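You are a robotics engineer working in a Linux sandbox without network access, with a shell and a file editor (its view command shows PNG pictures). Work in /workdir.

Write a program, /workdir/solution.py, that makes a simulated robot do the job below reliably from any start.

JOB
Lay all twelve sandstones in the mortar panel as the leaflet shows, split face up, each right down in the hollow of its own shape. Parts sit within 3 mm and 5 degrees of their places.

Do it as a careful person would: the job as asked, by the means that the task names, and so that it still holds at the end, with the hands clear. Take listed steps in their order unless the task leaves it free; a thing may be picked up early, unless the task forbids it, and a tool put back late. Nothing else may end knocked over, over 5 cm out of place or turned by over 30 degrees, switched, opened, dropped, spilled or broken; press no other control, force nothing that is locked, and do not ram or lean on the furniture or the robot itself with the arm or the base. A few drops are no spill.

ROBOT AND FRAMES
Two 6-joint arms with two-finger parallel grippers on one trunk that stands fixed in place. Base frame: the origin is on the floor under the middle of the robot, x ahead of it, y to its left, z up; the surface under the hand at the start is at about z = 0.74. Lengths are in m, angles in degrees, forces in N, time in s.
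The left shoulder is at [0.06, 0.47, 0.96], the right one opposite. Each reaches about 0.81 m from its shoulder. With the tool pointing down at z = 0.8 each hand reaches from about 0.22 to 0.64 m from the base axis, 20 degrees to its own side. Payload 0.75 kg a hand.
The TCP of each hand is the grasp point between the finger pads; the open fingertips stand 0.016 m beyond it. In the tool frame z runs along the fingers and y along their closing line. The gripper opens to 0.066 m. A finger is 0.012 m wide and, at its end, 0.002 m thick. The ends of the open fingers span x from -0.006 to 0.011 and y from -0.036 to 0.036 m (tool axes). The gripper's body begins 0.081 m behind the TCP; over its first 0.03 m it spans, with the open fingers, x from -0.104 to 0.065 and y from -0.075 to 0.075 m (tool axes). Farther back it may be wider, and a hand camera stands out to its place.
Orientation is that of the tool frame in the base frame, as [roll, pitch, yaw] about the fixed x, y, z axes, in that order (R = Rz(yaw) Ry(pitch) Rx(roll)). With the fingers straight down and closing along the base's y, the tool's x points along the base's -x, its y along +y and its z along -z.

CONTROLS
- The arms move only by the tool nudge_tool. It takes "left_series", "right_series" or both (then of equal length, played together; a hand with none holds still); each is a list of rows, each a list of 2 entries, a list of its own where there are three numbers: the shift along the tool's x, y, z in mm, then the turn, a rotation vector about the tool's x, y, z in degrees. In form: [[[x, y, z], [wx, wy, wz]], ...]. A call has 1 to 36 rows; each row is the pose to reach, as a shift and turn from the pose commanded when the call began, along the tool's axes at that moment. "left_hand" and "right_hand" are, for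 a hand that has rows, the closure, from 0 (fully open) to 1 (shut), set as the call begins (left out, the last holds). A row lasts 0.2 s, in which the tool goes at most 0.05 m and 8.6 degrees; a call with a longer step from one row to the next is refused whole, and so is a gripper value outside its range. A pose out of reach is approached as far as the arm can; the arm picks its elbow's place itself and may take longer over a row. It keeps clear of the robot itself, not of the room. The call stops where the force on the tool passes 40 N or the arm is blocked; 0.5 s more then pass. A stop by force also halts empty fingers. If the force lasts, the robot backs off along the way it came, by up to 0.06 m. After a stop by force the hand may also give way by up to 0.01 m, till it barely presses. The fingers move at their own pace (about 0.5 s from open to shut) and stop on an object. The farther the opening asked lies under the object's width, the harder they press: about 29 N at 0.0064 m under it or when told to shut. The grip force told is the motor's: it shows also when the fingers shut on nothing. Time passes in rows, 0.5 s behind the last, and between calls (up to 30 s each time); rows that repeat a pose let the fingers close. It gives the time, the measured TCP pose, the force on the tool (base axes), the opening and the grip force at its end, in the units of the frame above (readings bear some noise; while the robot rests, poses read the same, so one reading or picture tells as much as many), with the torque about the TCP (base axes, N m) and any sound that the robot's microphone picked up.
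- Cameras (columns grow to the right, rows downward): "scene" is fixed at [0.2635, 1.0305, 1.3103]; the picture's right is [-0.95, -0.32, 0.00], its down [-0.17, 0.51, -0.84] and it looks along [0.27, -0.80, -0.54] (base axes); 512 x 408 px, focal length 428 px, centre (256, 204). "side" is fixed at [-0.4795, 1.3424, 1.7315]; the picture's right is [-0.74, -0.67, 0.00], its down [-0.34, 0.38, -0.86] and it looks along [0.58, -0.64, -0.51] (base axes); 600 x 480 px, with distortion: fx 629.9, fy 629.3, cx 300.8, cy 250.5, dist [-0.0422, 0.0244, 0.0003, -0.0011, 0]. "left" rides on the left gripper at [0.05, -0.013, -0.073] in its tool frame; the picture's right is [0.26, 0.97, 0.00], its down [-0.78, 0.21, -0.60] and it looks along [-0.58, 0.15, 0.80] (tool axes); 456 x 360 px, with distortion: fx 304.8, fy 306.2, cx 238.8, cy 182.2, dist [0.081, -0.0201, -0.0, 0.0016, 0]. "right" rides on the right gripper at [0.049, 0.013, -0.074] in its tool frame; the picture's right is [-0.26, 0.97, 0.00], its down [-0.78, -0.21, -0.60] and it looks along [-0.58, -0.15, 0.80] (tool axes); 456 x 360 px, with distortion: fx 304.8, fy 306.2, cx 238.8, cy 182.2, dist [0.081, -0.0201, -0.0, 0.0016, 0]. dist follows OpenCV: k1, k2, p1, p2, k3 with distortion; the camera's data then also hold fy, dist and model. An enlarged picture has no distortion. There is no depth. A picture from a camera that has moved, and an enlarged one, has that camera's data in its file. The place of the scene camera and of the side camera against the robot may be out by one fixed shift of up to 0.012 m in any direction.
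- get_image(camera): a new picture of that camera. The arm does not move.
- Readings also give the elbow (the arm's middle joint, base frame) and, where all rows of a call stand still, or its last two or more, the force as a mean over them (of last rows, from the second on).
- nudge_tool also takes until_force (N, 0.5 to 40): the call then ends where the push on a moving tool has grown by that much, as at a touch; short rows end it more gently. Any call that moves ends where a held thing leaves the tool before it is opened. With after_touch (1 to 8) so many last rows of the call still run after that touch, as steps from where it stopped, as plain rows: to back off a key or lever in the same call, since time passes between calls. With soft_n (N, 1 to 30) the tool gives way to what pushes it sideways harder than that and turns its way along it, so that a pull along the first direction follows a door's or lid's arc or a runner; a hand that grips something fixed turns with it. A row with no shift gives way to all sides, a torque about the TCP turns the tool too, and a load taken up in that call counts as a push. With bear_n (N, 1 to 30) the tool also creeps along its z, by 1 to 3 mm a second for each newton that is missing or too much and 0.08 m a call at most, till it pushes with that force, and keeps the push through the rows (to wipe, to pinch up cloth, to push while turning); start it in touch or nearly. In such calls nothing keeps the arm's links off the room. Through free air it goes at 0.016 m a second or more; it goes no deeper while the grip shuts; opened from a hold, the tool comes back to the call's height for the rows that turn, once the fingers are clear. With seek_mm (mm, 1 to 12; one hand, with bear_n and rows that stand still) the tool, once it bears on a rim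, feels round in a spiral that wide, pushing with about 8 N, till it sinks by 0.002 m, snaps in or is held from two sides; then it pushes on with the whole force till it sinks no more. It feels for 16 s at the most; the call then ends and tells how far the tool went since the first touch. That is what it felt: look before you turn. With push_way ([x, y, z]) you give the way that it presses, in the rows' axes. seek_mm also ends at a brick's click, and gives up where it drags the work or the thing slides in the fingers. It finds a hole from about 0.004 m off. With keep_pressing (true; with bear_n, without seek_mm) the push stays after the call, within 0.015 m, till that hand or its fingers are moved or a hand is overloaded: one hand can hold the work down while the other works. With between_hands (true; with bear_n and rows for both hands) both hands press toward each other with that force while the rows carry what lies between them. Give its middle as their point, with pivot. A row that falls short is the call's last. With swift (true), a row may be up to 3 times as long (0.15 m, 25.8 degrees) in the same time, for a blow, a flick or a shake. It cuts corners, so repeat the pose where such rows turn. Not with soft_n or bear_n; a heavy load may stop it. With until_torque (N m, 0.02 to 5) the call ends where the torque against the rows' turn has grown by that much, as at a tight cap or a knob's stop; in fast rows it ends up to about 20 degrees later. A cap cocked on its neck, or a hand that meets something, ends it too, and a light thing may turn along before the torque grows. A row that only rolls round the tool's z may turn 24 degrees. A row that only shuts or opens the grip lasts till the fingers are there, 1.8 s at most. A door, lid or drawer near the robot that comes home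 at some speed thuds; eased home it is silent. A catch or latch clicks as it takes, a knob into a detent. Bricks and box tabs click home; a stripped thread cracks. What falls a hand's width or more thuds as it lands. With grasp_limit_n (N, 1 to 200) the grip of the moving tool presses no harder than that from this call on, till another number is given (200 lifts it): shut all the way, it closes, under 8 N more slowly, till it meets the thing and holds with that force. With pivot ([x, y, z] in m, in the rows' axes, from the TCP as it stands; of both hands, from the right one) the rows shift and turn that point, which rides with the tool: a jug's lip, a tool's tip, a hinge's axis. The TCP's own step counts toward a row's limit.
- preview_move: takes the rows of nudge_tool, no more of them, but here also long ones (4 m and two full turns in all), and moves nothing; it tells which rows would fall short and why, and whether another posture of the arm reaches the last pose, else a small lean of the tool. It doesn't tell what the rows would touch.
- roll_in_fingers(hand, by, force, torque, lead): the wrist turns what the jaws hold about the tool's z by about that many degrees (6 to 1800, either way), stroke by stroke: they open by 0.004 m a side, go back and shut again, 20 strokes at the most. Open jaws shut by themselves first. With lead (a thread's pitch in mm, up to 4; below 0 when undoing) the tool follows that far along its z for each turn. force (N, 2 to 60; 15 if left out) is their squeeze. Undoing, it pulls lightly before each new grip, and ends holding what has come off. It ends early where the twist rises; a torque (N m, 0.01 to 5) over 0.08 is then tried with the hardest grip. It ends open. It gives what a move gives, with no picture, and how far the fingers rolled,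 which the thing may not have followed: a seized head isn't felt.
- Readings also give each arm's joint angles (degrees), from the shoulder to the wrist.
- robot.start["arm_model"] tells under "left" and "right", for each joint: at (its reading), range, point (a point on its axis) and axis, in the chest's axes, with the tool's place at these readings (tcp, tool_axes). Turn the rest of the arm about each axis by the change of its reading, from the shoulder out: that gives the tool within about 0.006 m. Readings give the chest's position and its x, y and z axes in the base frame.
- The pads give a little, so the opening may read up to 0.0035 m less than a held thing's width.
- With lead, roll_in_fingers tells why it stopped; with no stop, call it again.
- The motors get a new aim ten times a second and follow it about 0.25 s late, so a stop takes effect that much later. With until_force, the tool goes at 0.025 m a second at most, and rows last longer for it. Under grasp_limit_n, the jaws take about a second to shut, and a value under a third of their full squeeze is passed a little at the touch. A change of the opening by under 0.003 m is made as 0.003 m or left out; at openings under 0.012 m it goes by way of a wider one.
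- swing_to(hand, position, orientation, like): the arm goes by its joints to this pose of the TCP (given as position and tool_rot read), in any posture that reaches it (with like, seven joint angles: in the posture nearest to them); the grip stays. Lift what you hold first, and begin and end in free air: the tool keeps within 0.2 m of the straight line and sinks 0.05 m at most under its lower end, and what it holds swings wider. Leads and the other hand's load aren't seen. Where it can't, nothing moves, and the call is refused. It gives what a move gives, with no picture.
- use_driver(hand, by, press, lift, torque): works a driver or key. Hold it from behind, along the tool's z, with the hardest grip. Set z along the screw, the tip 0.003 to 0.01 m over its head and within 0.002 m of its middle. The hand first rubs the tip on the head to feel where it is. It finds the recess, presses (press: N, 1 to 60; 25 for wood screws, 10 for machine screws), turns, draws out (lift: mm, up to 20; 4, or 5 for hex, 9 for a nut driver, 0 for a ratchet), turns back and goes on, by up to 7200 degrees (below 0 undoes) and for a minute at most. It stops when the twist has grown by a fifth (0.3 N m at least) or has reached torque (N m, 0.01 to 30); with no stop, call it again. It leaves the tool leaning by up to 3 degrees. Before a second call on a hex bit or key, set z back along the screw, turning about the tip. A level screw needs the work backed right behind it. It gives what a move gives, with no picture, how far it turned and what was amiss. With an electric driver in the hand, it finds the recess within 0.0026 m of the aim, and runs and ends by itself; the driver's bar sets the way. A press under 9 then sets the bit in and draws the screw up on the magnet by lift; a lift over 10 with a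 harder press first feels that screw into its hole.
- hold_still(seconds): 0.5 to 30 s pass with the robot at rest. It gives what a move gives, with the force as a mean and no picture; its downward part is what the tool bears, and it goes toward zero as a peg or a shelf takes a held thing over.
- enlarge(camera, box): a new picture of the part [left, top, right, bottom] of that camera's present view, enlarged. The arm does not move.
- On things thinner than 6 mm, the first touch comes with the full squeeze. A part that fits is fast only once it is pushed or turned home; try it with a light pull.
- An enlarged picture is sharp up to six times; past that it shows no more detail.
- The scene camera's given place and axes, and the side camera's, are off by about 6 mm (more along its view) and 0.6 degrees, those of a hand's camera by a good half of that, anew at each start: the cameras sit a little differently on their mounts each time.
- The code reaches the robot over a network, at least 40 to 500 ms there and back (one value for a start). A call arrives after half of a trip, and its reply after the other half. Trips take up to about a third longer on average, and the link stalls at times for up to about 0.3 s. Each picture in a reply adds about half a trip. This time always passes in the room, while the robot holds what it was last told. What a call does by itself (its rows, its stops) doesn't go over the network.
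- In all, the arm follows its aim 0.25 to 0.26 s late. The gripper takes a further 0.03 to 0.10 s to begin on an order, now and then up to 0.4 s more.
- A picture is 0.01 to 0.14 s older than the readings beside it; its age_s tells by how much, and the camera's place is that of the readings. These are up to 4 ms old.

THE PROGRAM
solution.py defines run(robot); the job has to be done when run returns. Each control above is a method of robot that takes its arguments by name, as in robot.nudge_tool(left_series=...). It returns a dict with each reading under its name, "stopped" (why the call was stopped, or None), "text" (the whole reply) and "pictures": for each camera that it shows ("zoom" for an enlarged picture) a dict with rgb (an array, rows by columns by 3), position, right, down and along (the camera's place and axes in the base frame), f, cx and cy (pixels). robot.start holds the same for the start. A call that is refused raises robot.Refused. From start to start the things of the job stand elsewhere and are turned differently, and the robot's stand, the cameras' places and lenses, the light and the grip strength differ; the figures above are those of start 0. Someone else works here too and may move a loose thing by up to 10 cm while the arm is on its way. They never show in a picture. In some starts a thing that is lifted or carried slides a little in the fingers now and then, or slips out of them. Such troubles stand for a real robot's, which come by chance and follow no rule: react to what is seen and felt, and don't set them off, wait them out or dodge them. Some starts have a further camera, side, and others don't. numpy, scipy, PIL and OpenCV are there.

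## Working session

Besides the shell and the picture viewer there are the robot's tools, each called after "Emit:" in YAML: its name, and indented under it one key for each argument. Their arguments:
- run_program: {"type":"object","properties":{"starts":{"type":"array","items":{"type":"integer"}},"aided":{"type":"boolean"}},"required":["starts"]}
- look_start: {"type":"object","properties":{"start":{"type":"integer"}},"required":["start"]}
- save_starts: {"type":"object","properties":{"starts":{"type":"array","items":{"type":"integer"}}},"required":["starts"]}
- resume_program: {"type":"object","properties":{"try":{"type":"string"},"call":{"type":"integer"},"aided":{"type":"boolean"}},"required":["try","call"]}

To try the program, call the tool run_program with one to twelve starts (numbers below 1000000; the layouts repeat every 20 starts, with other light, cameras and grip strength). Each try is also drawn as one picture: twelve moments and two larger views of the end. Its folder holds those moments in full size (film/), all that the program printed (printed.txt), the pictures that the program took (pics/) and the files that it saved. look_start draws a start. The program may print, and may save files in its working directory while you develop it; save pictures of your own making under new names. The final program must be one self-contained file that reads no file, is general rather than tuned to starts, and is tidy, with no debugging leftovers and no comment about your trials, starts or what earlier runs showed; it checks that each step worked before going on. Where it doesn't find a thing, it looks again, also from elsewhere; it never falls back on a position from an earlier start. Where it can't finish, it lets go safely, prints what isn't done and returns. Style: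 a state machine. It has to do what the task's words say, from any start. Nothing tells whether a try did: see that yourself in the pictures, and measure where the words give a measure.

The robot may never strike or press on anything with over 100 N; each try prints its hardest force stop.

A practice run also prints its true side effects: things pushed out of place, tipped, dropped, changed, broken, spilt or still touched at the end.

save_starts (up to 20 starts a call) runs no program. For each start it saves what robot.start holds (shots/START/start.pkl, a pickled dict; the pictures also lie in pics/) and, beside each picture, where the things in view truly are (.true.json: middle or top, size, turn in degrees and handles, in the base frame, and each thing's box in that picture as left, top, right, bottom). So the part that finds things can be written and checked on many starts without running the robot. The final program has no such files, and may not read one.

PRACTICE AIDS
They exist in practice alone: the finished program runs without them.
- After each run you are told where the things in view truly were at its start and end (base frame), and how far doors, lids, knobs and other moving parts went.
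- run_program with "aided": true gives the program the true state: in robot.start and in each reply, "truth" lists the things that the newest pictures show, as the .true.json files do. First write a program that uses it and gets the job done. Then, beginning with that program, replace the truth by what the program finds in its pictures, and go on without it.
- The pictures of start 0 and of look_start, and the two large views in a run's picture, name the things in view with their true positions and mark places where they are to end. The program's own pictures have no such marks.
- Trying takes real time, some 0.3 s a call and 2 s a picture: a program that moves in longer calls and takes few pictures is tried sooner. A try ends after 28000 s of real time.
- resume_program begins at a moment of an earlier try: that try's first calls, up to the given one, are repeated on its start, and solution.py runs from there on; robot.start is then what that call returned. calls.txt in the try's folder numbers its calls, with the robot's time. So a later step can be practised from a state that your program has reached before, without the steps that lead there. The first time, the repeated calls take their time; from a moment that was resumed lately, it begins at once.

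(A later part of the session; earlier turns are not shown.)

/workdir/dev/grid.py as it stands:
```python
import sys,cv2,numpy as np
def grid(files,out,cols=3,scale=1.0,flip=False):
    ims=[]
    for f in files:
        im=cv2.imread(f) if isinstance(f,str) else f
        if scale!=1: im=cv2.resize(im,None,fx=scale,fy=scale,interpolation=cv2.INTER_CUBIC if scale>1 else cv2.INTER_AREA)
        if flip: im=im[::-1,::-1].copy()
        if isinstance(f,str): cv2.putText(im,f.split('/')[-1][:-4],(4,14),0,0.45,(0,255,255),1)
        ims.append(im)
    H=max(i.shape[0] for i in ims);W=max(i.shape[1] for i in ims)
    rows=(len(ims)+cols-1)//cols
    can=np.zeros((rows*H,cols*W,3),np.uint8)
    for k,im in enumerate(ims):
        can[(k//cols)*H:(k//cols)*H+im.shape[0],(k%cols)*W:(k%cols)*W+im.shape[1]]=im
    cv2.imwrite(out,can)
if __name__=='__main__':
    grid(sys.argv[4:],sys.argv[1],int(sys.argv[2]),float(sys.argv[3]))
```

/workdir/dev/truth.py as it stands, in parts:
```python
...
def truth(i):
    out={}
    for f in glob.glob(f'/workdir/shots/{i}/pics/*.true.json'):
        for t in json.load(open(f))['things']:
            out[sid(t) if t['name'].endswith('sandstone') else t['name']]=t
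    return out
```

```bash
cd /workdir; cat src/d_arm.py; cat dev/mk.sh; cat dev/phead.py; cat dev/lib.py; cat dev/logrob.py
```

```text
# ---------------------------------------------------------------------------------------------
# The arms
# ---------------------------------------------------------------------------------------------

SAG = np.array([0.0, 0.136, 0.135, 0.6, 0.5, 0.0])         # degrees that a joint yields per N m
FRICTION = np.array([0.27, 0.8, 0.52, 0.12, 0.2, 0.5])     # degrees by which it trails its aim
FAST, CARRY, SLOW, CREEP = 0.035, 0.018, 0.005, 0.002      # tool travel per row
FULL_VIEW = (0, 0, 456, 360)


class Interrupted(Exception):
    """A move ended before its last row."""


class Arm:
    """One arm with its gripper and camera.

    The joints read a constant offset from where they are, and come to rest short of their aim
    by sag and friction.  Poses given to and by this class are true ones; it aims past the goal.
    """

    def __init__(self, robot, side):
        self.robot, self.side = robot, side
        self.offsets, self.mount_error, self.tips = np.zeros(6), np.eye(4), shift(*FINGERTIPS)
        self.trim = {-1: np.zeros(6), 1: np.zeros(6)}
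        self.load, self.aim = 0.0, None
        self.read(robot.start)
        self.mount = inv(self.told) @ View(robot.start["pictures"][side]).told

    def read(self, reply):
        side = self.side
        self.q = np.delete(reply[side + "_joint angles"], 2) * JOINT_SIGNS[side]
        axes = Rotation.from_euler("xyz", reply[side + "_tool_rot"], degrees=True).as_matrix()
        self.told = pose(axes, reply[side + "_position"])
        self.opening = reply[side + "_opening"]
        self.reply = reply

    @property
    def hand(self):
        side, q = self.side, self.q
        return forward(side, q + self.offsets) @ inv(forward(side, q)) @ self.told @ self.tips

    def joints_for(self, T):
        """Joint readings at which the tool has this pose; None if there are none."""
        q = inverse(self.side, T @ inv(self.tips))
        return None if q is None else q - self.offsets

    def reaches(self, T, margin=0.0):
        return within_limits(self.joints_for(T), margin)

    def swing(self, T):
        """Go to a pose in free air; this also tells where the motors' aim is."""
        q = self.joints_for(T)
        aim = q - SAG * gravity_torque(self.side, q, self.load)
        target = forward(self.side, aim)
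        angles = Rotation.from_matrix(target[:3, :3]).as_euler("xyz", degrees=True)
        self.read(self.robot.swing_to(hand=self.side, position=target[:3, 3].tolist(),
                                      orientation=angles.tolist()))
        self.aim = aim

    def send(self, aims, **options):
        """Play these aims for the joints, one a row."""
        poses = [forward(self.side, q) for q in (self.aim, *aims)]
        rows = []
        for a, b in zip(poses, poses[1:]):
            step = pose_twist(inv(a) @ b)
            parts = int(max(norm(step[:3]) / 0.145, norm(step[3:]) / 0.048)) + 1
            rows += [a @ twist_pose(step * (k + 1) / parts) for k in range(parts)]
        for first in range(0, len(rows), 36):
            origin = rows[first - 1] if first else poses[0]
            steps = [pose_twist(inv(origin) @ T) for T in rows[first:first + 36]]
            series = [[(1000 * s[3:]).tolist(), np.degrees(s[:3]).tolist()] for s in steps]
            self.read(self.robot.nudge_tool(**{self.side + "_series": series}, **options))
            short = [key for key in self.reply if "out of reach" in key]
            if self.reply["stopped"] or short:
                self.aim = self.q.copy()
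                raise Interrupted(self.reply["stopped"] or short[0])
        self.aim = aims[-1]

    def follow(self, path, least=0.06):
        """Lead the joints along a path; returns the way that each of them turned last."""
        at, aim, aims, heading = self.q.copy(), self.aim.copy(), [], np.zeros(6)
        for q in path:
            moving = abs(q - at) > least
            heading[moving], at[moving] = np.sign(q - at)[moving], q[moving]
            trim = np.where(heading > 0, self.trim[1], self.trim[-1])
            lag = SAG * gravity_torque(self.side, q, self.load) - heading * FRICTION + trim
            aim = np.where(moving, q - lag, aim)
            aims.append(aim)
        self.send(aims + aims[-1:])
        return heading

    def go(self, T, pace=FAST, learn=False):
        """Move to a pose, easing in and out; with learn, note by how much each joint missed."""
        goal = self.joints_for(T)
        rough = [forward(self.side, q) for q in joint_path(self.side, self.q, goal, np.linspace(0, 1, 21))]
        steps = np.array([pose_twist(inv(a) @ b) for a, b in zip(rough, rough[1:])])
        length = np.maximum(norm(steps[:, 3:], axis=1), 0.2 * norm(steps[:, :3], axis=1)).sum()
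        s = np.linspace(0.0, 1.0, int(1.3 * length / pace) + 4)[1:]
        heading = self.follow(joint_path(self.side, self.q, goal, s - 0.7 * np.sin(2 * np.pi * s) / (2 * np.pi)))
        if learn:
            for way, trim in self.trim.items():
                trim += np.where(heading == way, np.clip(0.7 * (self.q - goal), -0.25, 0.25), 0.0)
                np.clip(trim, -0.8, 0.8, out=trim)

    def miss(self, T):
        """How far the tool is from a pose; a degree counts like 1 mm."""
        error = pose_twist(inv(self.hand) @ T)
        return max(norm(error[3:]), np.degrees(norm(error[:3])) / 1000)

    def settle(self, T, tolerance=0.0008, pace=SLOW):
        """Move to a pose in free air and correct until the tool is there."""
        for _ in range(5):
            if self.miss(T) < tolerance:
                break
            self.go(T, pace, learn=True)

    def grip(self, opening, rows=4):
        closure = float(np.clip(1.0 - opening / FULL_OPENING, 0.0, 1.0))
        self.send([self.aim] * rows, **{self.side + "_hand": closure})

    def camera_at(self, q, told):
        """True pose of the camera, from the joint readings and the pose that was told for it."""
        return forward(self.side, q + self.offsets) @ self.mount_error @ inv(forward(self.side, q)) @ told

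    def look(self, box=FULL_VIEW):
        view = View(self.robot.enlarge(camera=self.side, box=list(box))["pictures"]["zoom"])
        view.arm, view.q = self, self.q
        view.camera = self.camera_at(self.q, view.told)
        view.opening = self.opening
        self.mask_fingers(view)
        return view

    def mask_fingers(self, view, margin=0.0015):
        hand = view.camera @ inv(self.mount) @ inv(self.mount_error) @ self.tips
        view.clear[:] = 1
        for part in both_fingers(FINGER, view.opening):
            hull = cv2.convexHull(np.int32(np.clip(view.project(apply(hand, part)), -9999, 9999)))
            cv2.fillConvexPoly(view.clear, hull, 0)
            cv2.polylines(view.clear, [hull], True, 0, int(2 * margin * view.f / 0.09) + 1)

    def find_fingers(self, views):
        """Locate the fingertips in some of this camera's views; whether that worked."""
        in_hand = [copy.copy(view) for view in views]
        for view in in_hand:
            view.camera, view.clear = self.mount_error @ self.mount, np.ones_like(view.clear)
        fit = Fit(OpenFingers(), in_hand, shift(*FINGERTIPS), weights(0.2, 0.006), (0.008, 0.005, 0.003, 0.0015))
        self.tips = shift(*fit.pose[:3, 3])
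        return fit.support

    def pose_to_see(self, point, yaw, pitch, distance):
        """A tool pose from which the camera sees the point clear of the open fingers."""
        T = hand_pose((0.0, 0.0, 0.0), yaw, pitch)
        sight = self.mount[:3, 3] - FINGERTIPS + distance * unit(self.mount[:3, :3] @ [0.0, -0.1, 1.0])
        T[:3, 3] = point - T[:3, :3] @ sight
        return T


OFFSET_SPREAD = np.array([0.8, 0.8, 0.8, 2.0, 2.0, 3.5])
MOUNT_SPREAD = np.array([0.005, 0.005, 0.005, 0.004, 0.004, 0.004])


def calibrate(arms, sightings, panel):
    """Fit the joint offsets, the camera mounts and the panel's place to views of the panel.

    sightings: pairs of a view and the panel's Fit in it.  Returns the panel's pose and how far
    each sighting is from the result, in standard deviations.
    """
    floor = inv(weights(0.1, 0.0006))
    seen = [(view, inv(view.camera) @ fit.pose,
             np.linalg.cholesky(inv(inv(fit.info + weights(10.0, 0.1)) + floor)).T) for view, fit in sightings]

    def adopt(x):
        for arm, values in zip(arms, x[3:].reshape(-1, 12)):
            arm.offsets, arm.mount_error = values[:6] * OFFSET_SPREAD, twist_pose(values[6:] * MOUNT_SPREAD)
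        return panel @ flat(0.02 * x[0], 0.02 * x[1], 0.0, 2.0 * x[2])

    def errors(x):
        to_panel = inv(adopt(x))
        return np.array([scale @ pose_twist(to_panel @ view.arm.camera_at(view.q, view.told) @ relative)
                         for view, relative, scale in seen])

    x = least_squares(lambda x: np.r_[errors(x).ravel(), x], np.zeros(3 + 12 * len(arms)),
                      loss="soft_l1", f_scale=2.0, max_nfev=30).x
    return adopt(x), norm(errors(x), axis=1) / np.sqrt(6)


def calibration_poses(arm, panel, count):
    """Poses high over the panel that differ as much as possible in every joint."""
    random = np.random.default_rng(0)
    poses, joints = [], []
    for _ in range(4000):
        T = arm.pose_to_see(panel[:3, 3] + [*random.uniform(-0.05, 0.05, 2), 0.0], random.uniform(-180, 180),
                            random.uniform(-30, 25), random.uniform(0.22, 0.48))
        q = arm.joints_for(T)
        if 0.865 < T[2, 3] < 1.04 and 0.28 < T[0, 3] < 0.58 and within_limits(q, 6.0) and q[2] < 125 and q[4] > 25:
            poses.append(T)
            joints.append(q / [15.0, 20.0, 25.0, 25.0, 25.0, 60.0])
    if not poses:
        return []
    joints = np.array(joints)
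    chosen = [int(norm(joints - joints.mean(0), axis=1).argmin())]
    while len(chosen) < min(count, len(poses)):
        chosen.append(int(norm(joints[:, None] - joints[chosen], axis=2).min(1).argmax()))
    return [poses[k] for k in chosen[:1] + sorted(chosen[1:], key=lambda k: joints[k, 5])]


#!/bin/bash
cd /workdir; (cat src/*.py; echo "import sys; sys.path.insert(0,'/workdir/dev')"; echo "from logrob import Logged"; echo "from truth import truth,sid"; cat $1) > solution.py
import pickle,time
np.set_printoptions(suppress=True,linewidth=200,precision=2)
def which(robot):
    for i in range(20):
        s=pickle.load(open(f'/workdir/shots/{i}/start.pkl','rb'))
        if np.allclose(s['left_position'],robot.start['left_position'],atol=.002) and np.allclose(s['right_position'],robot.start['right_position'],atol=.002): return i
LOG=open('notes.txt','w');KEEP=[]
def note(*a): print(*a,file=LOG,flush=True)
def keep(tag,**k): KEEP.append((tag,k));pickle.dump(KEEP,open('keep.pkl','wb'))
def vd(v): return dict(rgb=v.rgb,f=v.f,centre=v.centre,camera=v.camera,told=v.told,tool=v.arm.hand,opening=v.arm.opening,side=v.arm.side,mount=v.arm.mount,mount_error=v.arm.mount_error)
def mm(T): t=pose_twist(T);return np.r_[np.degrees(t[:3]),t[3:]*1000]

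def setup(robot,sides):
    tr=truth(which(robot));rb=Logged(robot)
    A={s:Arm(rb,s) for s in('left','right')}
    for a in A.values():
        a.park=hand_pose((.33,SHOULDER[a.side][1],.98));a.swing(a.park);orig=a.send
        def send(aims,a=a,orig=orig,**k):
            q0=a.q.copy();a0=a.aim.copy();orig(aims,**k);KEEP.append(('move',dict(side=a.side,q0=q0,aim0=a0,aims=np.array(aims),aim=a.aim,q=a.q,load=a.load,tag=rb.tag,hand=a.hand)))
        a.send=send
    P=search_panel(View(robot.start['pictures']['scene'])).pose;P=levelled(P,RIB_Z);S=[]
    for s in sides:
        a=A[s]
        for T in calibration_poses(a,P,8):
            a.go(T);v=a.look();f=search_panel(v,near=P)
            if f.support>.45: S.append((v,f))
    P,e=calibrate([A[s] for s in sides],S,P);note('cal',e,P[:2,3]*1000,yaw_of(P))
    for s in sides: a=A[s];note(a.find_fingers([v for v,f in S if v.arm is a]),a.tips[:3,3]*1000,a.offsets,mm(a.mount_error))
    return tr,rb,A,P
def scene(rb,cam,point,size):
    v=View(rb.start['pictures']['scene']);v.camera=cam;u=v.project(point);w=size*v.f/norm(point-v.eye)/2
    v=View(rb.enlarge(camera='scene',box=[int(u[0]-w),int(u[1]-w*.8),int(u[0]+w),int(u[1]+w*.8)])['pictures']['zoom']);v.camera=cam;return v
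def sd(v): return dict(rgb=v.rgb,f=v.f,centre=v.centre,camera=v.camera,told=v.told)
import glob
for _f in sorted(glob.glob('/workdir/src/*.py')): exec(compile(open(_f).read(),_f,'exec'))
import sys; sys.path.insert(0,'/workdir/dev')
from logrob import load
from truth import truth,sid
from grid import grid
np.set_printoptions(suppress=True,linewidth=200,precision=2)
def told_tool(r,side): return pose(Rotation.from_euler('xyz',r[side+'_tool_rot'],degrees=True).as_matrix(),r[side+'_position'])
def drawfit(im,view,body,T,col=(0,255,0)):
    for u in view.project(apply(T,body.edges.points)):
        if abs(u).max()<1e4: cv2.circle(im,(int(u[0]*16),int(u[1]*16)),10,col,-1,cv2.LINE_AA,4)
    return im
def drawsupport(im,fit,k=0):
    o=0
    for i,s in enumerate(fit.searches):
        if i==k:
            for u,w in zip(s.view.project(apply(fit.pose,s.points)),fit.supports[o:o+s.count]):
                cv2.circle(im,(int(u[0]*16),int(u[1]*16)),16,(0,int(255*min(1,w*1.3)),int(255*(1-w))),-1,cv2.LINE_AA,4)
        o+=s.count
    return im
import pickle
def keeps(d): return pickle.load(open(f'/workdir/runs/{d}/keep.pkl','rb'))
def mkview(d):
    v=View.__new__(View);v.rgb=d['rgb'];v.log=np.log(v.rgb.astype(np.float32)+12);v.f=d['f'];v.centre=d['centre'];v.camera=d['camera'];v.told=d['told'];v.clear=np.ones(v.rgb.shape[:2],np.uint8);v.d=d;return v
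def bright(rgb,g=.7): return np.uint8(255*(rgb[...,::-1]/255.)**g).copy()
def mm(T): t=pose_twist(T);return np.r_[np.degrees(t[:3]),t[3:]*1000]
def label(im,t): cv2.putText(im,str(t),(4,14),0,0.5,(0,255,255),1);return im
import pickle,time,sys
import numpy as np
class Logged:
    """Development wrapper: keeps every call and its reply."""
    def __init__(s,robot):
        s.__dict__.update(r=robot,start=robot.start,Refused=robot.Refused,f=open('log.pkl','wb'),n=0,tag='')
        pickle.dump(('start',{},robot.start,'',0),s.f)
    def __getattr__(s,name):
        fn=getattr(s.r,name)
        def call(**k):
            t=time.time();r=fn(**k);s.n+=1
            pickle.dump((name,k,r,s.tag,time.time()-t),s.f);s.f.flush()
            return r
        return call
def load(path):
    out=[]
    with open(path+'/log.pkl','rb') as f:
        while True:
            try: out.append(pickle.load(f))
            except (EOFError,pickle.UnpicklingError): return out
```

```bash
cd /workdir; cat dev/p5.py; cat dev/t_search.py; cat dev/t_old.py; cat dev/truth.py; cat dev/grid.py; cat dev/t_reach2.py
```

```text
exec(open('/workdir/dev/phead.py').read())
def run(robot):
    tr,rb,A,P=setup(robot,['left']);a=A['left']
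    tag=lambda t:rb.__dict__.update(tag=t)
    a.go(a.park)
    v0=View(robot.start['pictures']['scene']);v=scene(rb,v0.told,P[:3,3],.45);f=search_panel(v,near=P);cam=P@inv(f.pose)@v.camera;note('scene',f.support,mm(inv(v0.told)@cam));keep('scenepanel',v=sd(v),P=P,cam=cam)
    # pull the panel
    d=unit(np.array([-1,.35,0]));best=None
    for st in STONES:
        n=inward_normals(st.hollow)
        for k,c in enumerate(inset(st.hollow,.010)):
            dl=P[:2,:2].T@d[:2];w=np.linalg.solve(np.c_[-n[k],-n[k-1]],dl)
            if w.min()>0 and c@dl>.04:
                cost=abs(c[0]*dl[1]-c[1]*dl[0])
                if best is None or cost<best[0]: best=(cost,c,w)
    note('pin',best);p=apply(P,np.r_[best[1],-.010]);T=hand_pose(p,-30,0)
    a.go(shift(z=.06)@T);a.grip(0);a.settle(shift(z=.018)@T);a.go(T,SLOW);note('in',mm(inv(T)@a.hand))
    q0=a.hand
    try:
        for k in range(1,14):
            a.go(shift(*(d*.006*k))@T,SLOW);e=a.hand[:3,3]-p;note('pull',6*k,'%.1f %.1f %.1f'%(e@d*1000,e@np.cross(Z,d)*1000,e[2]*1000),mm(inv(T)@a.hand)[:3],a.reply['left_contact_force'])
            if e@d>.04: break
    except Interrupted as e: note('stop',e)
    T=hand_pose(a.hand[:3,3]-d*.005,-30,0);a.go(T,SLOW);note('back',mm(inv(T)@a.hand));a.go(shift(z=.03)@T,SLOW);a.grip(.066);a.go(a.pose_to_see(P[:3,3],-30,-10,.3))
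    v=a.look();f=search_panel(v,near=P);note('panel now',f.support,(f.pose[:3,3]-P[:3,3])*1000,yaw_of(f.pose)-yaw_of(P));P=levelled(f.pose,RIB_Z)
    laid=0
    for k,pits in ((2,(0,10)),(1,(25,20)),(9,(-20,-10,0)),(7,(10,0)),(6,(0,))):
        st=STONES[k];t=tr[k]
        if t['tilt']>0 or laid>=4: continue
        c=np.array(t['centre']);seat=P@st.seat
        for yaw,pit,d in [(y,p,d) for d in (.2,.24) for p in (-15,0,15) for y in (0,40,-40,80,-80)]:
            T=a.pose_to_see(c,yaw,pit,d)
            if a.reaches(T,3): break
        a.go(T);v=a.look()
        f=max((Fit(st,[v],flat(c[0],c[1],t['foot_top_z'][0],t['yaw']+y),weights((1,1,5),(.01,.01,.002)),(.01,.006,.003,.002)) for y in(0,180)),key=lambda f:f.support)
        keep('close',v=vd(v),k=k,pose=f.pose);note('stone',k,'%.2f'%f.support,f.pose[:3,3]*1000,yaw_of(f.pose),tilt_of(f.pose))
        Ts=levelled(f.pose)
        for pit,fl in [(p,fl) for p in pits for fl in (0,180)]:
            G=hand_pose((0,st.mid_y,st.height-.008),fl,pit)@shift(.008 if k==2 else 0)
            if all(a.reaches(shift(z=z)@W@G,1) for W in (Ts,seat) for z in (0,.06)): break
        else: note('no grip');continue
        note('grip',pit,fl);tag('app')
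        a.go(shift(z=.06)@Ts@G);tag('fine');a.settle(shift(z=.02)@Ts@G)
        v=a.look();f=Fit(st,[v],Ts,weights(1,.002),(.004,.002));keep('pre',v=vd(v),k=k,pose=Ts);note('pre %.2f'%f.support,mm(inv(Ts)@f.pose))
        if f.support<.6: a.go(shift(z=.08)@Ts@G);continue
        a.go(Ts@G,SLOW,learn=True);a.grip(0,5);note('shut',a.opening,mm(inv(Ts)@a.hand@inv(G)));H=inv(a.hand)@Ts;H[1,3]=inv(G)[1,3]
        def inhand(name,H):
            v=a.look();f=Fit(st,[v],a.hand@H,weights((1,2,1),(.003,.001,.002)),(.004,.002,.002))
            keep(name,v=vd(v),k=k,pose=f.pose);note(name,'%.2f %d'%(f.support,f.seen),mm(inv(a.hand@H)@f.pose),a.opening);return v,inv(a.hand)@f.pose
        inhand('shut',H)
        a.load=.2;a.go(shift(z=.06)@Ts@G,SLOW)
        tag('app');a.go(shift(z=.06)@seat@inv(H),CARRY);tag('fine')
        a.settle(shift(z=.032)@seat@inv(H));v,H2=inhand('hover',H)
        v=scene(rb,cam,seat[:3,3]+[0,0,.03],.22);keep('scene',v=sd(v),k=k,pose=a.hand@H,P=P,hand=a.hand,opening=a.opening)
        if laid in(0,1):
            for pace in(SLOW,SLOW,SLOW,CREEP,CREEP,CREEP):
                tag('up');a.go(shift(z=.06)@seat@inv(H),CARRY);tag('rep');a.go(shift(z=.032)@seat@inv(H),pace,learn=True);note('rep',pace,mm(inv(seat)@a.hand@H),a.q-a.aim)
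            tag('wrist')
            for j,dq in [(4,.3),(4,.3),(4,.3),(4,-.3),(4,-.3),(4,-.3),(4,-.3),(3,.3),(3,.3),(3,-.3),(3,-.3),(3,-.3)]:
                q0=a.q.copy();a.send([a.aim+np.eye(6)[j]*dq*s for s in(.5,1,1)]);note('wrist',j+1,dq,a.q-q0,a.q-a.aim)
            tag('fine')
        H=H2;a.settle(shift(z=.016)@seat@inv(H));note('hover',mm(inv(seat)@a.hand@H))
        a.go(shift(z=.003)@seat@inv(H),CREEP);note('in',mm(inv(seat)@a.hand@H),a.reply['left_contact_force']);inhand('in',H)
        if laid==2:
            for dx,dy in((0,1),(0,-1),(1,0),(-1,0)):
                a.go(shift(z=.003)@seat@shift(dx*.009,dy*.009)@inv(H),CREEP);v=a.look();g=Fit(PANEL,[v],P,weights(.3,.002),(.004,.002),[(st,a.hand@H)]);note('push',dx,dy,mm(inv(seat)@a.hand@H),mm(inv(P)@g.pose),a.reply['left_contact_force']);keep('push',v=vd(v),k=k,pose=a.hand@H)
            a.go(shift(z=.003)@seat@inv(H),CREEP);a.settle(shift(z=.003)@seat@inv(H))
        a.go(shift(z=-.002)@seat@inv(H),CREEP);note('down',mm(inv(seat)@a.hand@H),a.reply['left_contact_force'])
        a.grip(st.width+.005);a.load=0;note('released',a.opening,mm(inv(seat)@a.hand@H))
        T=a.hand;a.go(shift(z=.02)@T,SLOW);note('up',mm(inv(seat)@a.hand@H));a.grip(.066)
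        for yaw,pit in [(y,p) for p in (-25,-10,0,15) for y in (-30,10,-70,150,-150)]:
            T2=a.pose_to_see(seat[:3,3]+[0,0,.024],yaw,pit,.17)
            if a.reaches(T2,3): break
        a.go(shift(z=.06)@T);a.go(T2)
        v=a.look();f=Fit(st,[v],seat,weights((1,1,3),(.003,.003,.001)),(.005,.003,.002));g=Fit(PANEL,[v],P,weights(.3,.002),(.004,.002),[(st,f.pose)])
        keep('laid',v=vd(v),k=k,pose=f.pose,panel=g.pose);note('laid','%.2f %.2f'%(f.support,g.support),mm(inv(g.pose@st.seat)@f.pose),mm(inv(P)@g.pose));laid+=1
    a.go(a.park);keep('end')
from lib import *
import time
D=pickle.load(open('/workdir/view/old.pkl','rb'));C={}
for s,(P,VV) in D.items():
    V=[]
    for d in VV: v=View.__new__(View);v.__dict__.update(d);V.append(v)
    tr=truth(s)
    for v in V:
        if isinstance(v.tag,str): continue
        k=v.tag;c=tr[k]['centre'];t=time.time();F=[]
        for st in STONES:
            for y in(0,180):
                for dy in ((0,) if st.radius>.043 else (0,90)):
                    f=fit_stone(st,[v],flat(c[0],c[1],c[2]-.012,tr[k]['yaw']+y+dy),tilts=tr[k]['tilt']>0 and dy==0);F.append((f.score,STONES.index(st),f))
        F.sort(key=lambda x:-x[0]);f=[x for x in F if x[1]==k][0][2]
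        C.setdefault(STONES[k].colour,[]).append(tint(v,apply(f.pose,STONES[k].face)))
        if F[0][1]!=k or F[0][0]-F[1][0]<.12 or tr[k]['tilt']>0: print(s,k,[(round(a,2),b) for a,b,_ in F[:3]],'tilt',tr[k]['tilt'],round(tilt_of(f.pose)))
    v=[v for v in V if v.tag=='cal'][0];C.setdefault('floor',[]).append(tint(v,apply(P,np.concatenate([apply(st.seat,st.face*[1,1,0]) for st in STONES]))))
    C.setdefault('wood',[]).append(tint(v,apply(P,at_height(inset(PANEL_OUTLINE,-.03),-.026))))
    for v in V:
        if v.tag!='over': continue
        t=time.time();G=list(stone_guesses(v,STONES,.774));t=time.time()-t;o=[]
        for k in range(12):
            u=v.project(np.array([tr[k]['centre']]))
            if v.shows(u,25)[0] and norm(tr[k]['centre']-v.eye)<.5:
                g=[T for st,T in G if st is STONES[k] and norm(T[:2,3]-tr[k]['centre'][:2])<.02];o.append((k,round(fit_stone(STONES[k],[v],g[0],tilts=True).score,2) if g else None))
        print('  over',s,v.side,'%.1fs'%t,len(G),o)
for c,x in C.items(): x=np.array([a for a in x if a is not None]);print(c,len(x),x.mean(0),x.std(0),x.min(0),x.max(0))
# calibrated views from the 004 probes
from lib import *
class Fake: pass
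def views004(s):
    L=load(f'/workdir/runs/004_start{s}');rb=Fake();rb.start=L[0][2];A={sd:Arm(rb,sd) for sd in('left','right')};V=[]
    tp=truth(s)['mortar panel'];P=flat(*tp['centre'][:2],RIB_Z,tp['yaw'])
    for n,k,r,tag,_ in L[1:]:
        if n!='enlarge': [a.read(r) for a in A.values()];continue
        a=A[tag[0]]
        if a.opening<.06: continue
        v=View(r['pictures']['zoom']);v.arm,v.q,v.opening,v.tag=a,a.q,a.opening,tag[1];a.mask_fingers(v,.005);V.append(v)
    S=[(v,search_panel(v,near=P)) for v in V if v.tag=='cal'];S=[x for x in S if x[1].support>.45]
    P,e=calibrate(list(A.values()),S,P)
    for a in A.values():
        a.find_fingers([v for v,f in S if v.arm is a])
        ribs=np.concatenate([at_height(inset(st.hollow,-HALF_RIB),0) for st in STONES]);g=[]
        for v,f in S:
            if v.arm is a: u=v.project(apply(f.pose,ribs));g.append(v.sample(v.log,u[v.shows(u)]))
        a.grey=np.median(np.concatenate(g),0)
    for v in V: v.camera=v.arm.camera_at(v.q,v.told);v.arm.mask_fingers(v);v.grey=v.arm.grey;v.side=v.arm.side;del v.arm
    return P,[dict(v.__dict__) for v in V]
if __name__=='__main__':
    pickle.dump({s:views004(s) for s in(2,7,11,0)},open('/workdir/view/old.pkl','wb'))
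import json,pickle,glob,numpy as np
SIZES=[(77,47),(72,47),(106,47),(58,47),(63,38),(107,38),(65,38),(79,38),(96,56),(65,56),(84,56),(67,56)]
def sid(t): return SIZES.index((round(t['size'][0]*1000),round(t['size'][1]*1000)))
def truth(i):
    out={}
    for f in glob.glob(f'/workdir/shots/{i}/pics/*.true.json'):
        for t in json.load(open(f))['things']:
            out[sid(t) if t['name'].endswith('sandstone') else t['name']]=t
    return out
import sys,cv2,numpy as np
def grid(files,out,cols=3,scale=1.0,flip=False):
    ims=[]
    for f in files:
        im=cv2.imread(f) if isinstance(f,str) else f
        if scale!=1: im=cv2.resize(im,None,fx=scale,fy=scale,interpolation=cv2.INTER_CUBIC if scale>1 else cv2.INTER_AREA)
        if flip: im=im[::-1,::-1].copy()
        if isinstance(f,str): cv2.putText(im,f.split('/')[-1][:-4],(4,14),0,0.45,(0,255,255),1)
        ims.append(im)
    H=max(i.shape[0] for i in ims);W=max(i.shape[1] for i in ims)
    rows=(len(ims)+cols-1)//cols
    can=np.zeros((rows*H,cols*W,3),np.uint8)
    for k,im in enumerate(ims):
        can[(k//cols)*H:(k//cols)*H+im.shape[0],(k%cols)*W:(k%cols)*W+im.shape[1]]=im
    cv2.imwrite(out,can)
if __name__=='__main__':
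    grid(sys.argv[4:],sys.argv[1],int(sys.argv[2]),float(sys.argv[3]))
from lib import *
# least roll (deg) that each hollow needs, per arm
def need(side,seat,st,pmax,off,lim):
    for roll in range(0,21,2):
        for sg in(1,-1):
          for fl in(0,180):
            for pit in (pmax,25,15,0,-15,-25):
              for x in(-off,off):
                G=hand_pose((x,st.mid_y,st.height-.009),fl,pit)@shift(0,0,-.0136)
                W=seat@turn(X,sg*roll)@G
                ok=True
                for z in(0,.04):
                    q=inverse(side,shift(z=z)@W)
                    ok&=within_limits(q) and q[1]<lim[0] and q[2]>lim[1]
                if ok: return roll
    return 99
for i in range(20):
    tp=truth(i)['mortar panel'];P=flat(*tp['centre'][:2],RIB_Z,tp['yaw'])
    o=[]
    for st in STONES:
        a,b=[need(s,P@st.seat,st,32,.008,(66,24)) for s in('left','right')];o.append('%2d'%a if a<=b else 'R%d'%b)
    print(i,' '.join(o))
```

View /workdir/start0/pics/000_scene.png

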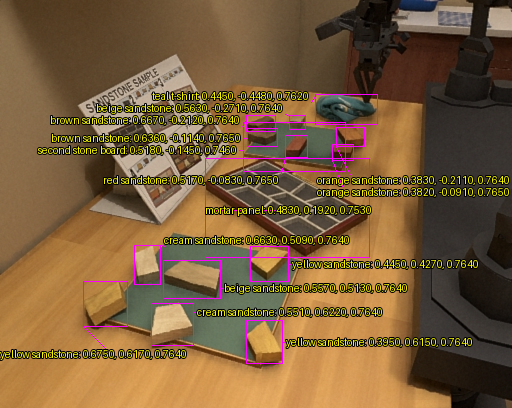

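View /workdir/start0/pics/000_side.png

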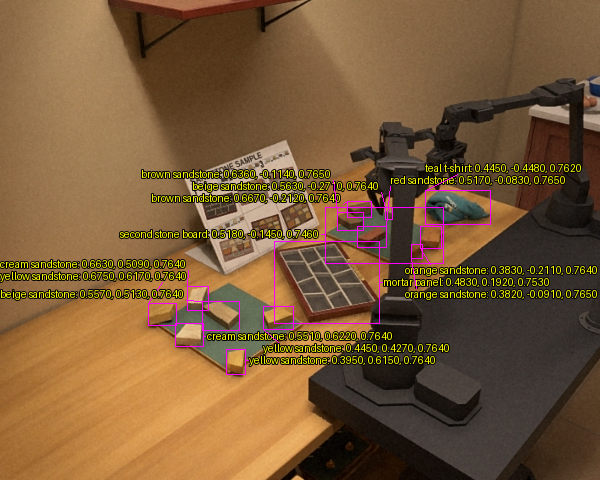

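```bash
cd /workdir/dev; python - <<'E'
from lib import *
t=truth(0)
for k,v in t.items(): print(k,v)
for i in range(20):
    t=truth(i);p=t['mortar panel']
    print(i,'P',np.round(p['centre'][:2],3),p['yaw'],[ (n[:6],np.round(v['centre'][:2],2).tolist(),v.get('yaw')) for n,v in t.items() if isinstance(n,str) and n!='mortar panel'], len([k for k in t if not isinstance(k,str)]))
E
```

```text
mortar panel {'name': 'mortar panel', 'centre': [0.483, 0.192, 0.753], 'size': [0.352, 0.205, 0.026], 'yaw': -30.0, 'tilt': 0, 'foot_top_z': [0.74, 0.766], 'box': [108, -9, 422, 268]}
8 {'name': 'orange sandstone', 'centre': [0.383, -0.211, 0.764], 'size': [0.096, 0.056, 0.024], 'yaw': -63.0, 'tilt': 0, 'foot_top_z': [0.752, 0.776]}
9 {'name': 'cream sandstone', 'centre': [0.551, 0.622, 0.764], 'size': [0.065, 0.056, 0.025], 'yaw': -144.0, 'tilt': 0, 'foot_top_z': [0.752, 0.777]}
10 {'name': 'brown sandstone', 'centre': [0.667, -0.212, 0.764], 'size': [0.084, 0.056, 0.026], 'yaw': -130.0, 'tilt': 14, 'foot_top_z': [0.74, 0.788]}
11 {'name': 'yellow sandstone', 'centre': [0.675, 0.617, 0.764], 'size': [0.067, 0.056, 0.024], 'yaw': 54.0, 'tilt': 17, 'foot_top_z': [0.74, 0.788], 'box': [425, 294, 475, 322]}
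4 {'name': 'beige sandstone', 'centre': [0.563, -0.271, 0.764], 'size': [0.063, 0.038, 0.025], 'yaw': -91.0, 'tilt': 0, 'foot_top_z': [0.752, 0.777]}
5 {'name': 'red sandstone', 'centre': [0.517, -0.083, 0.765], 'size': [0.107, 0.038, 0.026], 'yaw': -93.0, 'tilt': 0, 'foot_top_z': [0.752, 0.778]}
6 {'name': 'yellow sandstone', 'centre': [0.395, 0.615, 0.764], 'size': [0.065, 0.038, 0.024], 'yaw': -48.0, 'tilt': 0, 'foot_top_z': [0.752, 0.776]}
7 {'name': 'cream sandstone', 'centre': [0.663, 0.509, 0.764], 'size': [0.079, 0.038, 0.025], 'yaw': 128.0, 'tilt': 0, 'foot_top_z': [0.752, 0.777], 'box': [409, 275, 426, 300]}
0 {'name': 'brown sandstone', 'centre': [0.636, -0.114, 0.765], 'size': [0.077, 0.047, 0.026], 'yaw': 166.0, 'tilt': 0, 'foot_top_z': [0.752, 0.778]}
1 {'name': 'yellow sandstone', 'centre': [0.445, 0.427, 0.764], 'size': [0.072, 0.047, 0.024], 'yaw': -107.0, 'tilt': 0, 'foot_top_z': [0.752, 0.776], 'box': [408, 153, 471, 196]}
2 {'name': 'beige sandstone', 'centre': [0.557, 0.513, 0.764], 'size': [0.106, 0.047, 0.025], 'yaw': -2.0, 'tilt': 0, 'foot_top_z': [0.752, 0.777], 'box': [404, 251, 440, 282]}
3 {'name': 'orange sandstone', 'centre': [0.382, -0.091, 0.765], 'size': [0.058, 0.047, 0.026], 'yaw': 14.0, 'tilt': 0, 'foot_top_z': [0.752, 0.778], 'box': [-4, -11, 42, 53]}
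second stone board {'name': 'second stone board', 'centre': [0.518, -0.145, 0.746], 'size': [0.256, 0.286, 0.012], 'yaw': -90.0, 'tilt': 0, 'foot_top_z': [0.74, 0.752], 'box': [-4, 8, 94, 227]}
teal t-shirt {'name': 'teal t-shirt', 'centre': [0.445, -0.448, 0.762], 'corners': [[0.329, -0.504, 0.745], [0.463, -0.559, 0.755], [0.54, -0.445, 0.756], [0.414, -0.342, 0.75]], 'top_z': 0.805, 'own_corners': [[0.468, -0.499, 0.743], [0.439, -0.444, 0.742], [0.507, -0.416, 0.741], [0.33, -0.492, 0.741]], 'lies_open': 0.22, 'neck': [0.41, -0.403, 0.742]}
0 P [0.48 0.19] -30.0 [('second', [0.52, -0.14], -90.0), ('teal t', [0.44, -0.45], None)] 12
1 P [0.5  0.19] -94.0 [('teal t', [0.44, -0.45], None)] 12
2 P [0.5  0.18] -90.0 [('second', [0.53, -0.16], -90.0), ('teal t', [0.44, -0.45], None)] 12
3 P [0.49 0.14] 17.0 [('second', [0.52, -0.17], -93.0), ('teal t', [0.44, -0.45], None)] 12
4 P [0.5  0.12] 173.0 [('second', [0.53, -0.16], -90.0), ('teal t', [0.44, -0.45], None)] 12
5 P [0.48 0.22] 174.0 [('second', [0.54, -0.14], -87.0), ('teal t', [0.44, -0.45], None)] 12
6 P [0.5  0.13] -90.0 [('second', [0.53, -0.2], -90.0), ('teal t', [0.44, -0.5], None)] 12
7 P [0.5  0.14] -87.0 [('second', [0.53, -0.2], -90.0)] 12
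8 P [0.5  0.06] -178.0 [('second', [0.53, -0.2], -90.0), ('teal t', [0.44, -0.5], None)] 12
9 P [0.5  0.18] -90.0 [('second', [0.52, -0.16], -84.0), ('teal t', [0.44, -0.45], None)] 12
10 P [0.49 0.19] -5.0 [('second', [0.53, -0.16], -90.0)] 12
11 P [0.47 0.21] -5.0 [('second', [0.52, -0.15], -87.0), ('teal t', [0.44, -0.45], None)] 12
12 P [0.46 0.14] -159.0 [('second', [0.54, -0.21], -88.0), ('teal t', [0.44, -0.5], None)] 12
13 P [0.47 0.22] -20.0 [('second', [0.53, -0.15], -87.0)] 12
14 P [0.5  0.13] -90.0 [('second', [0.52, -0.2], -89.0), ('teal t', [0.44, -0.5], None)] 12
15 P [0.5  0.14] -93.0 [('second', [0.53, -0.19], -92.0), ('teal t', [0.44, -0.5], None)] 12
16 P [0.5  0.18] -92.0 [('second', [0.53, -0.16], -90.0), ('teal t', [0.44, -0.45], None)] 12
17 P [0.5  0.18] -90.0 [('second', [0.53, -0.16], -90.0), ('teal t', [0.44, -0.45], None)] 12
18 P [0.46 0.28] -30.0 [('second', [0.53, -0.06], -90.0), ('sandst', [0.8, 0.29], -92.0), ('teal t', [0.44, -0.35], None)] 12
19 P [0.49 0.13] 10.0 [('second', [0.53, -0.2], -90.0)] 12
```

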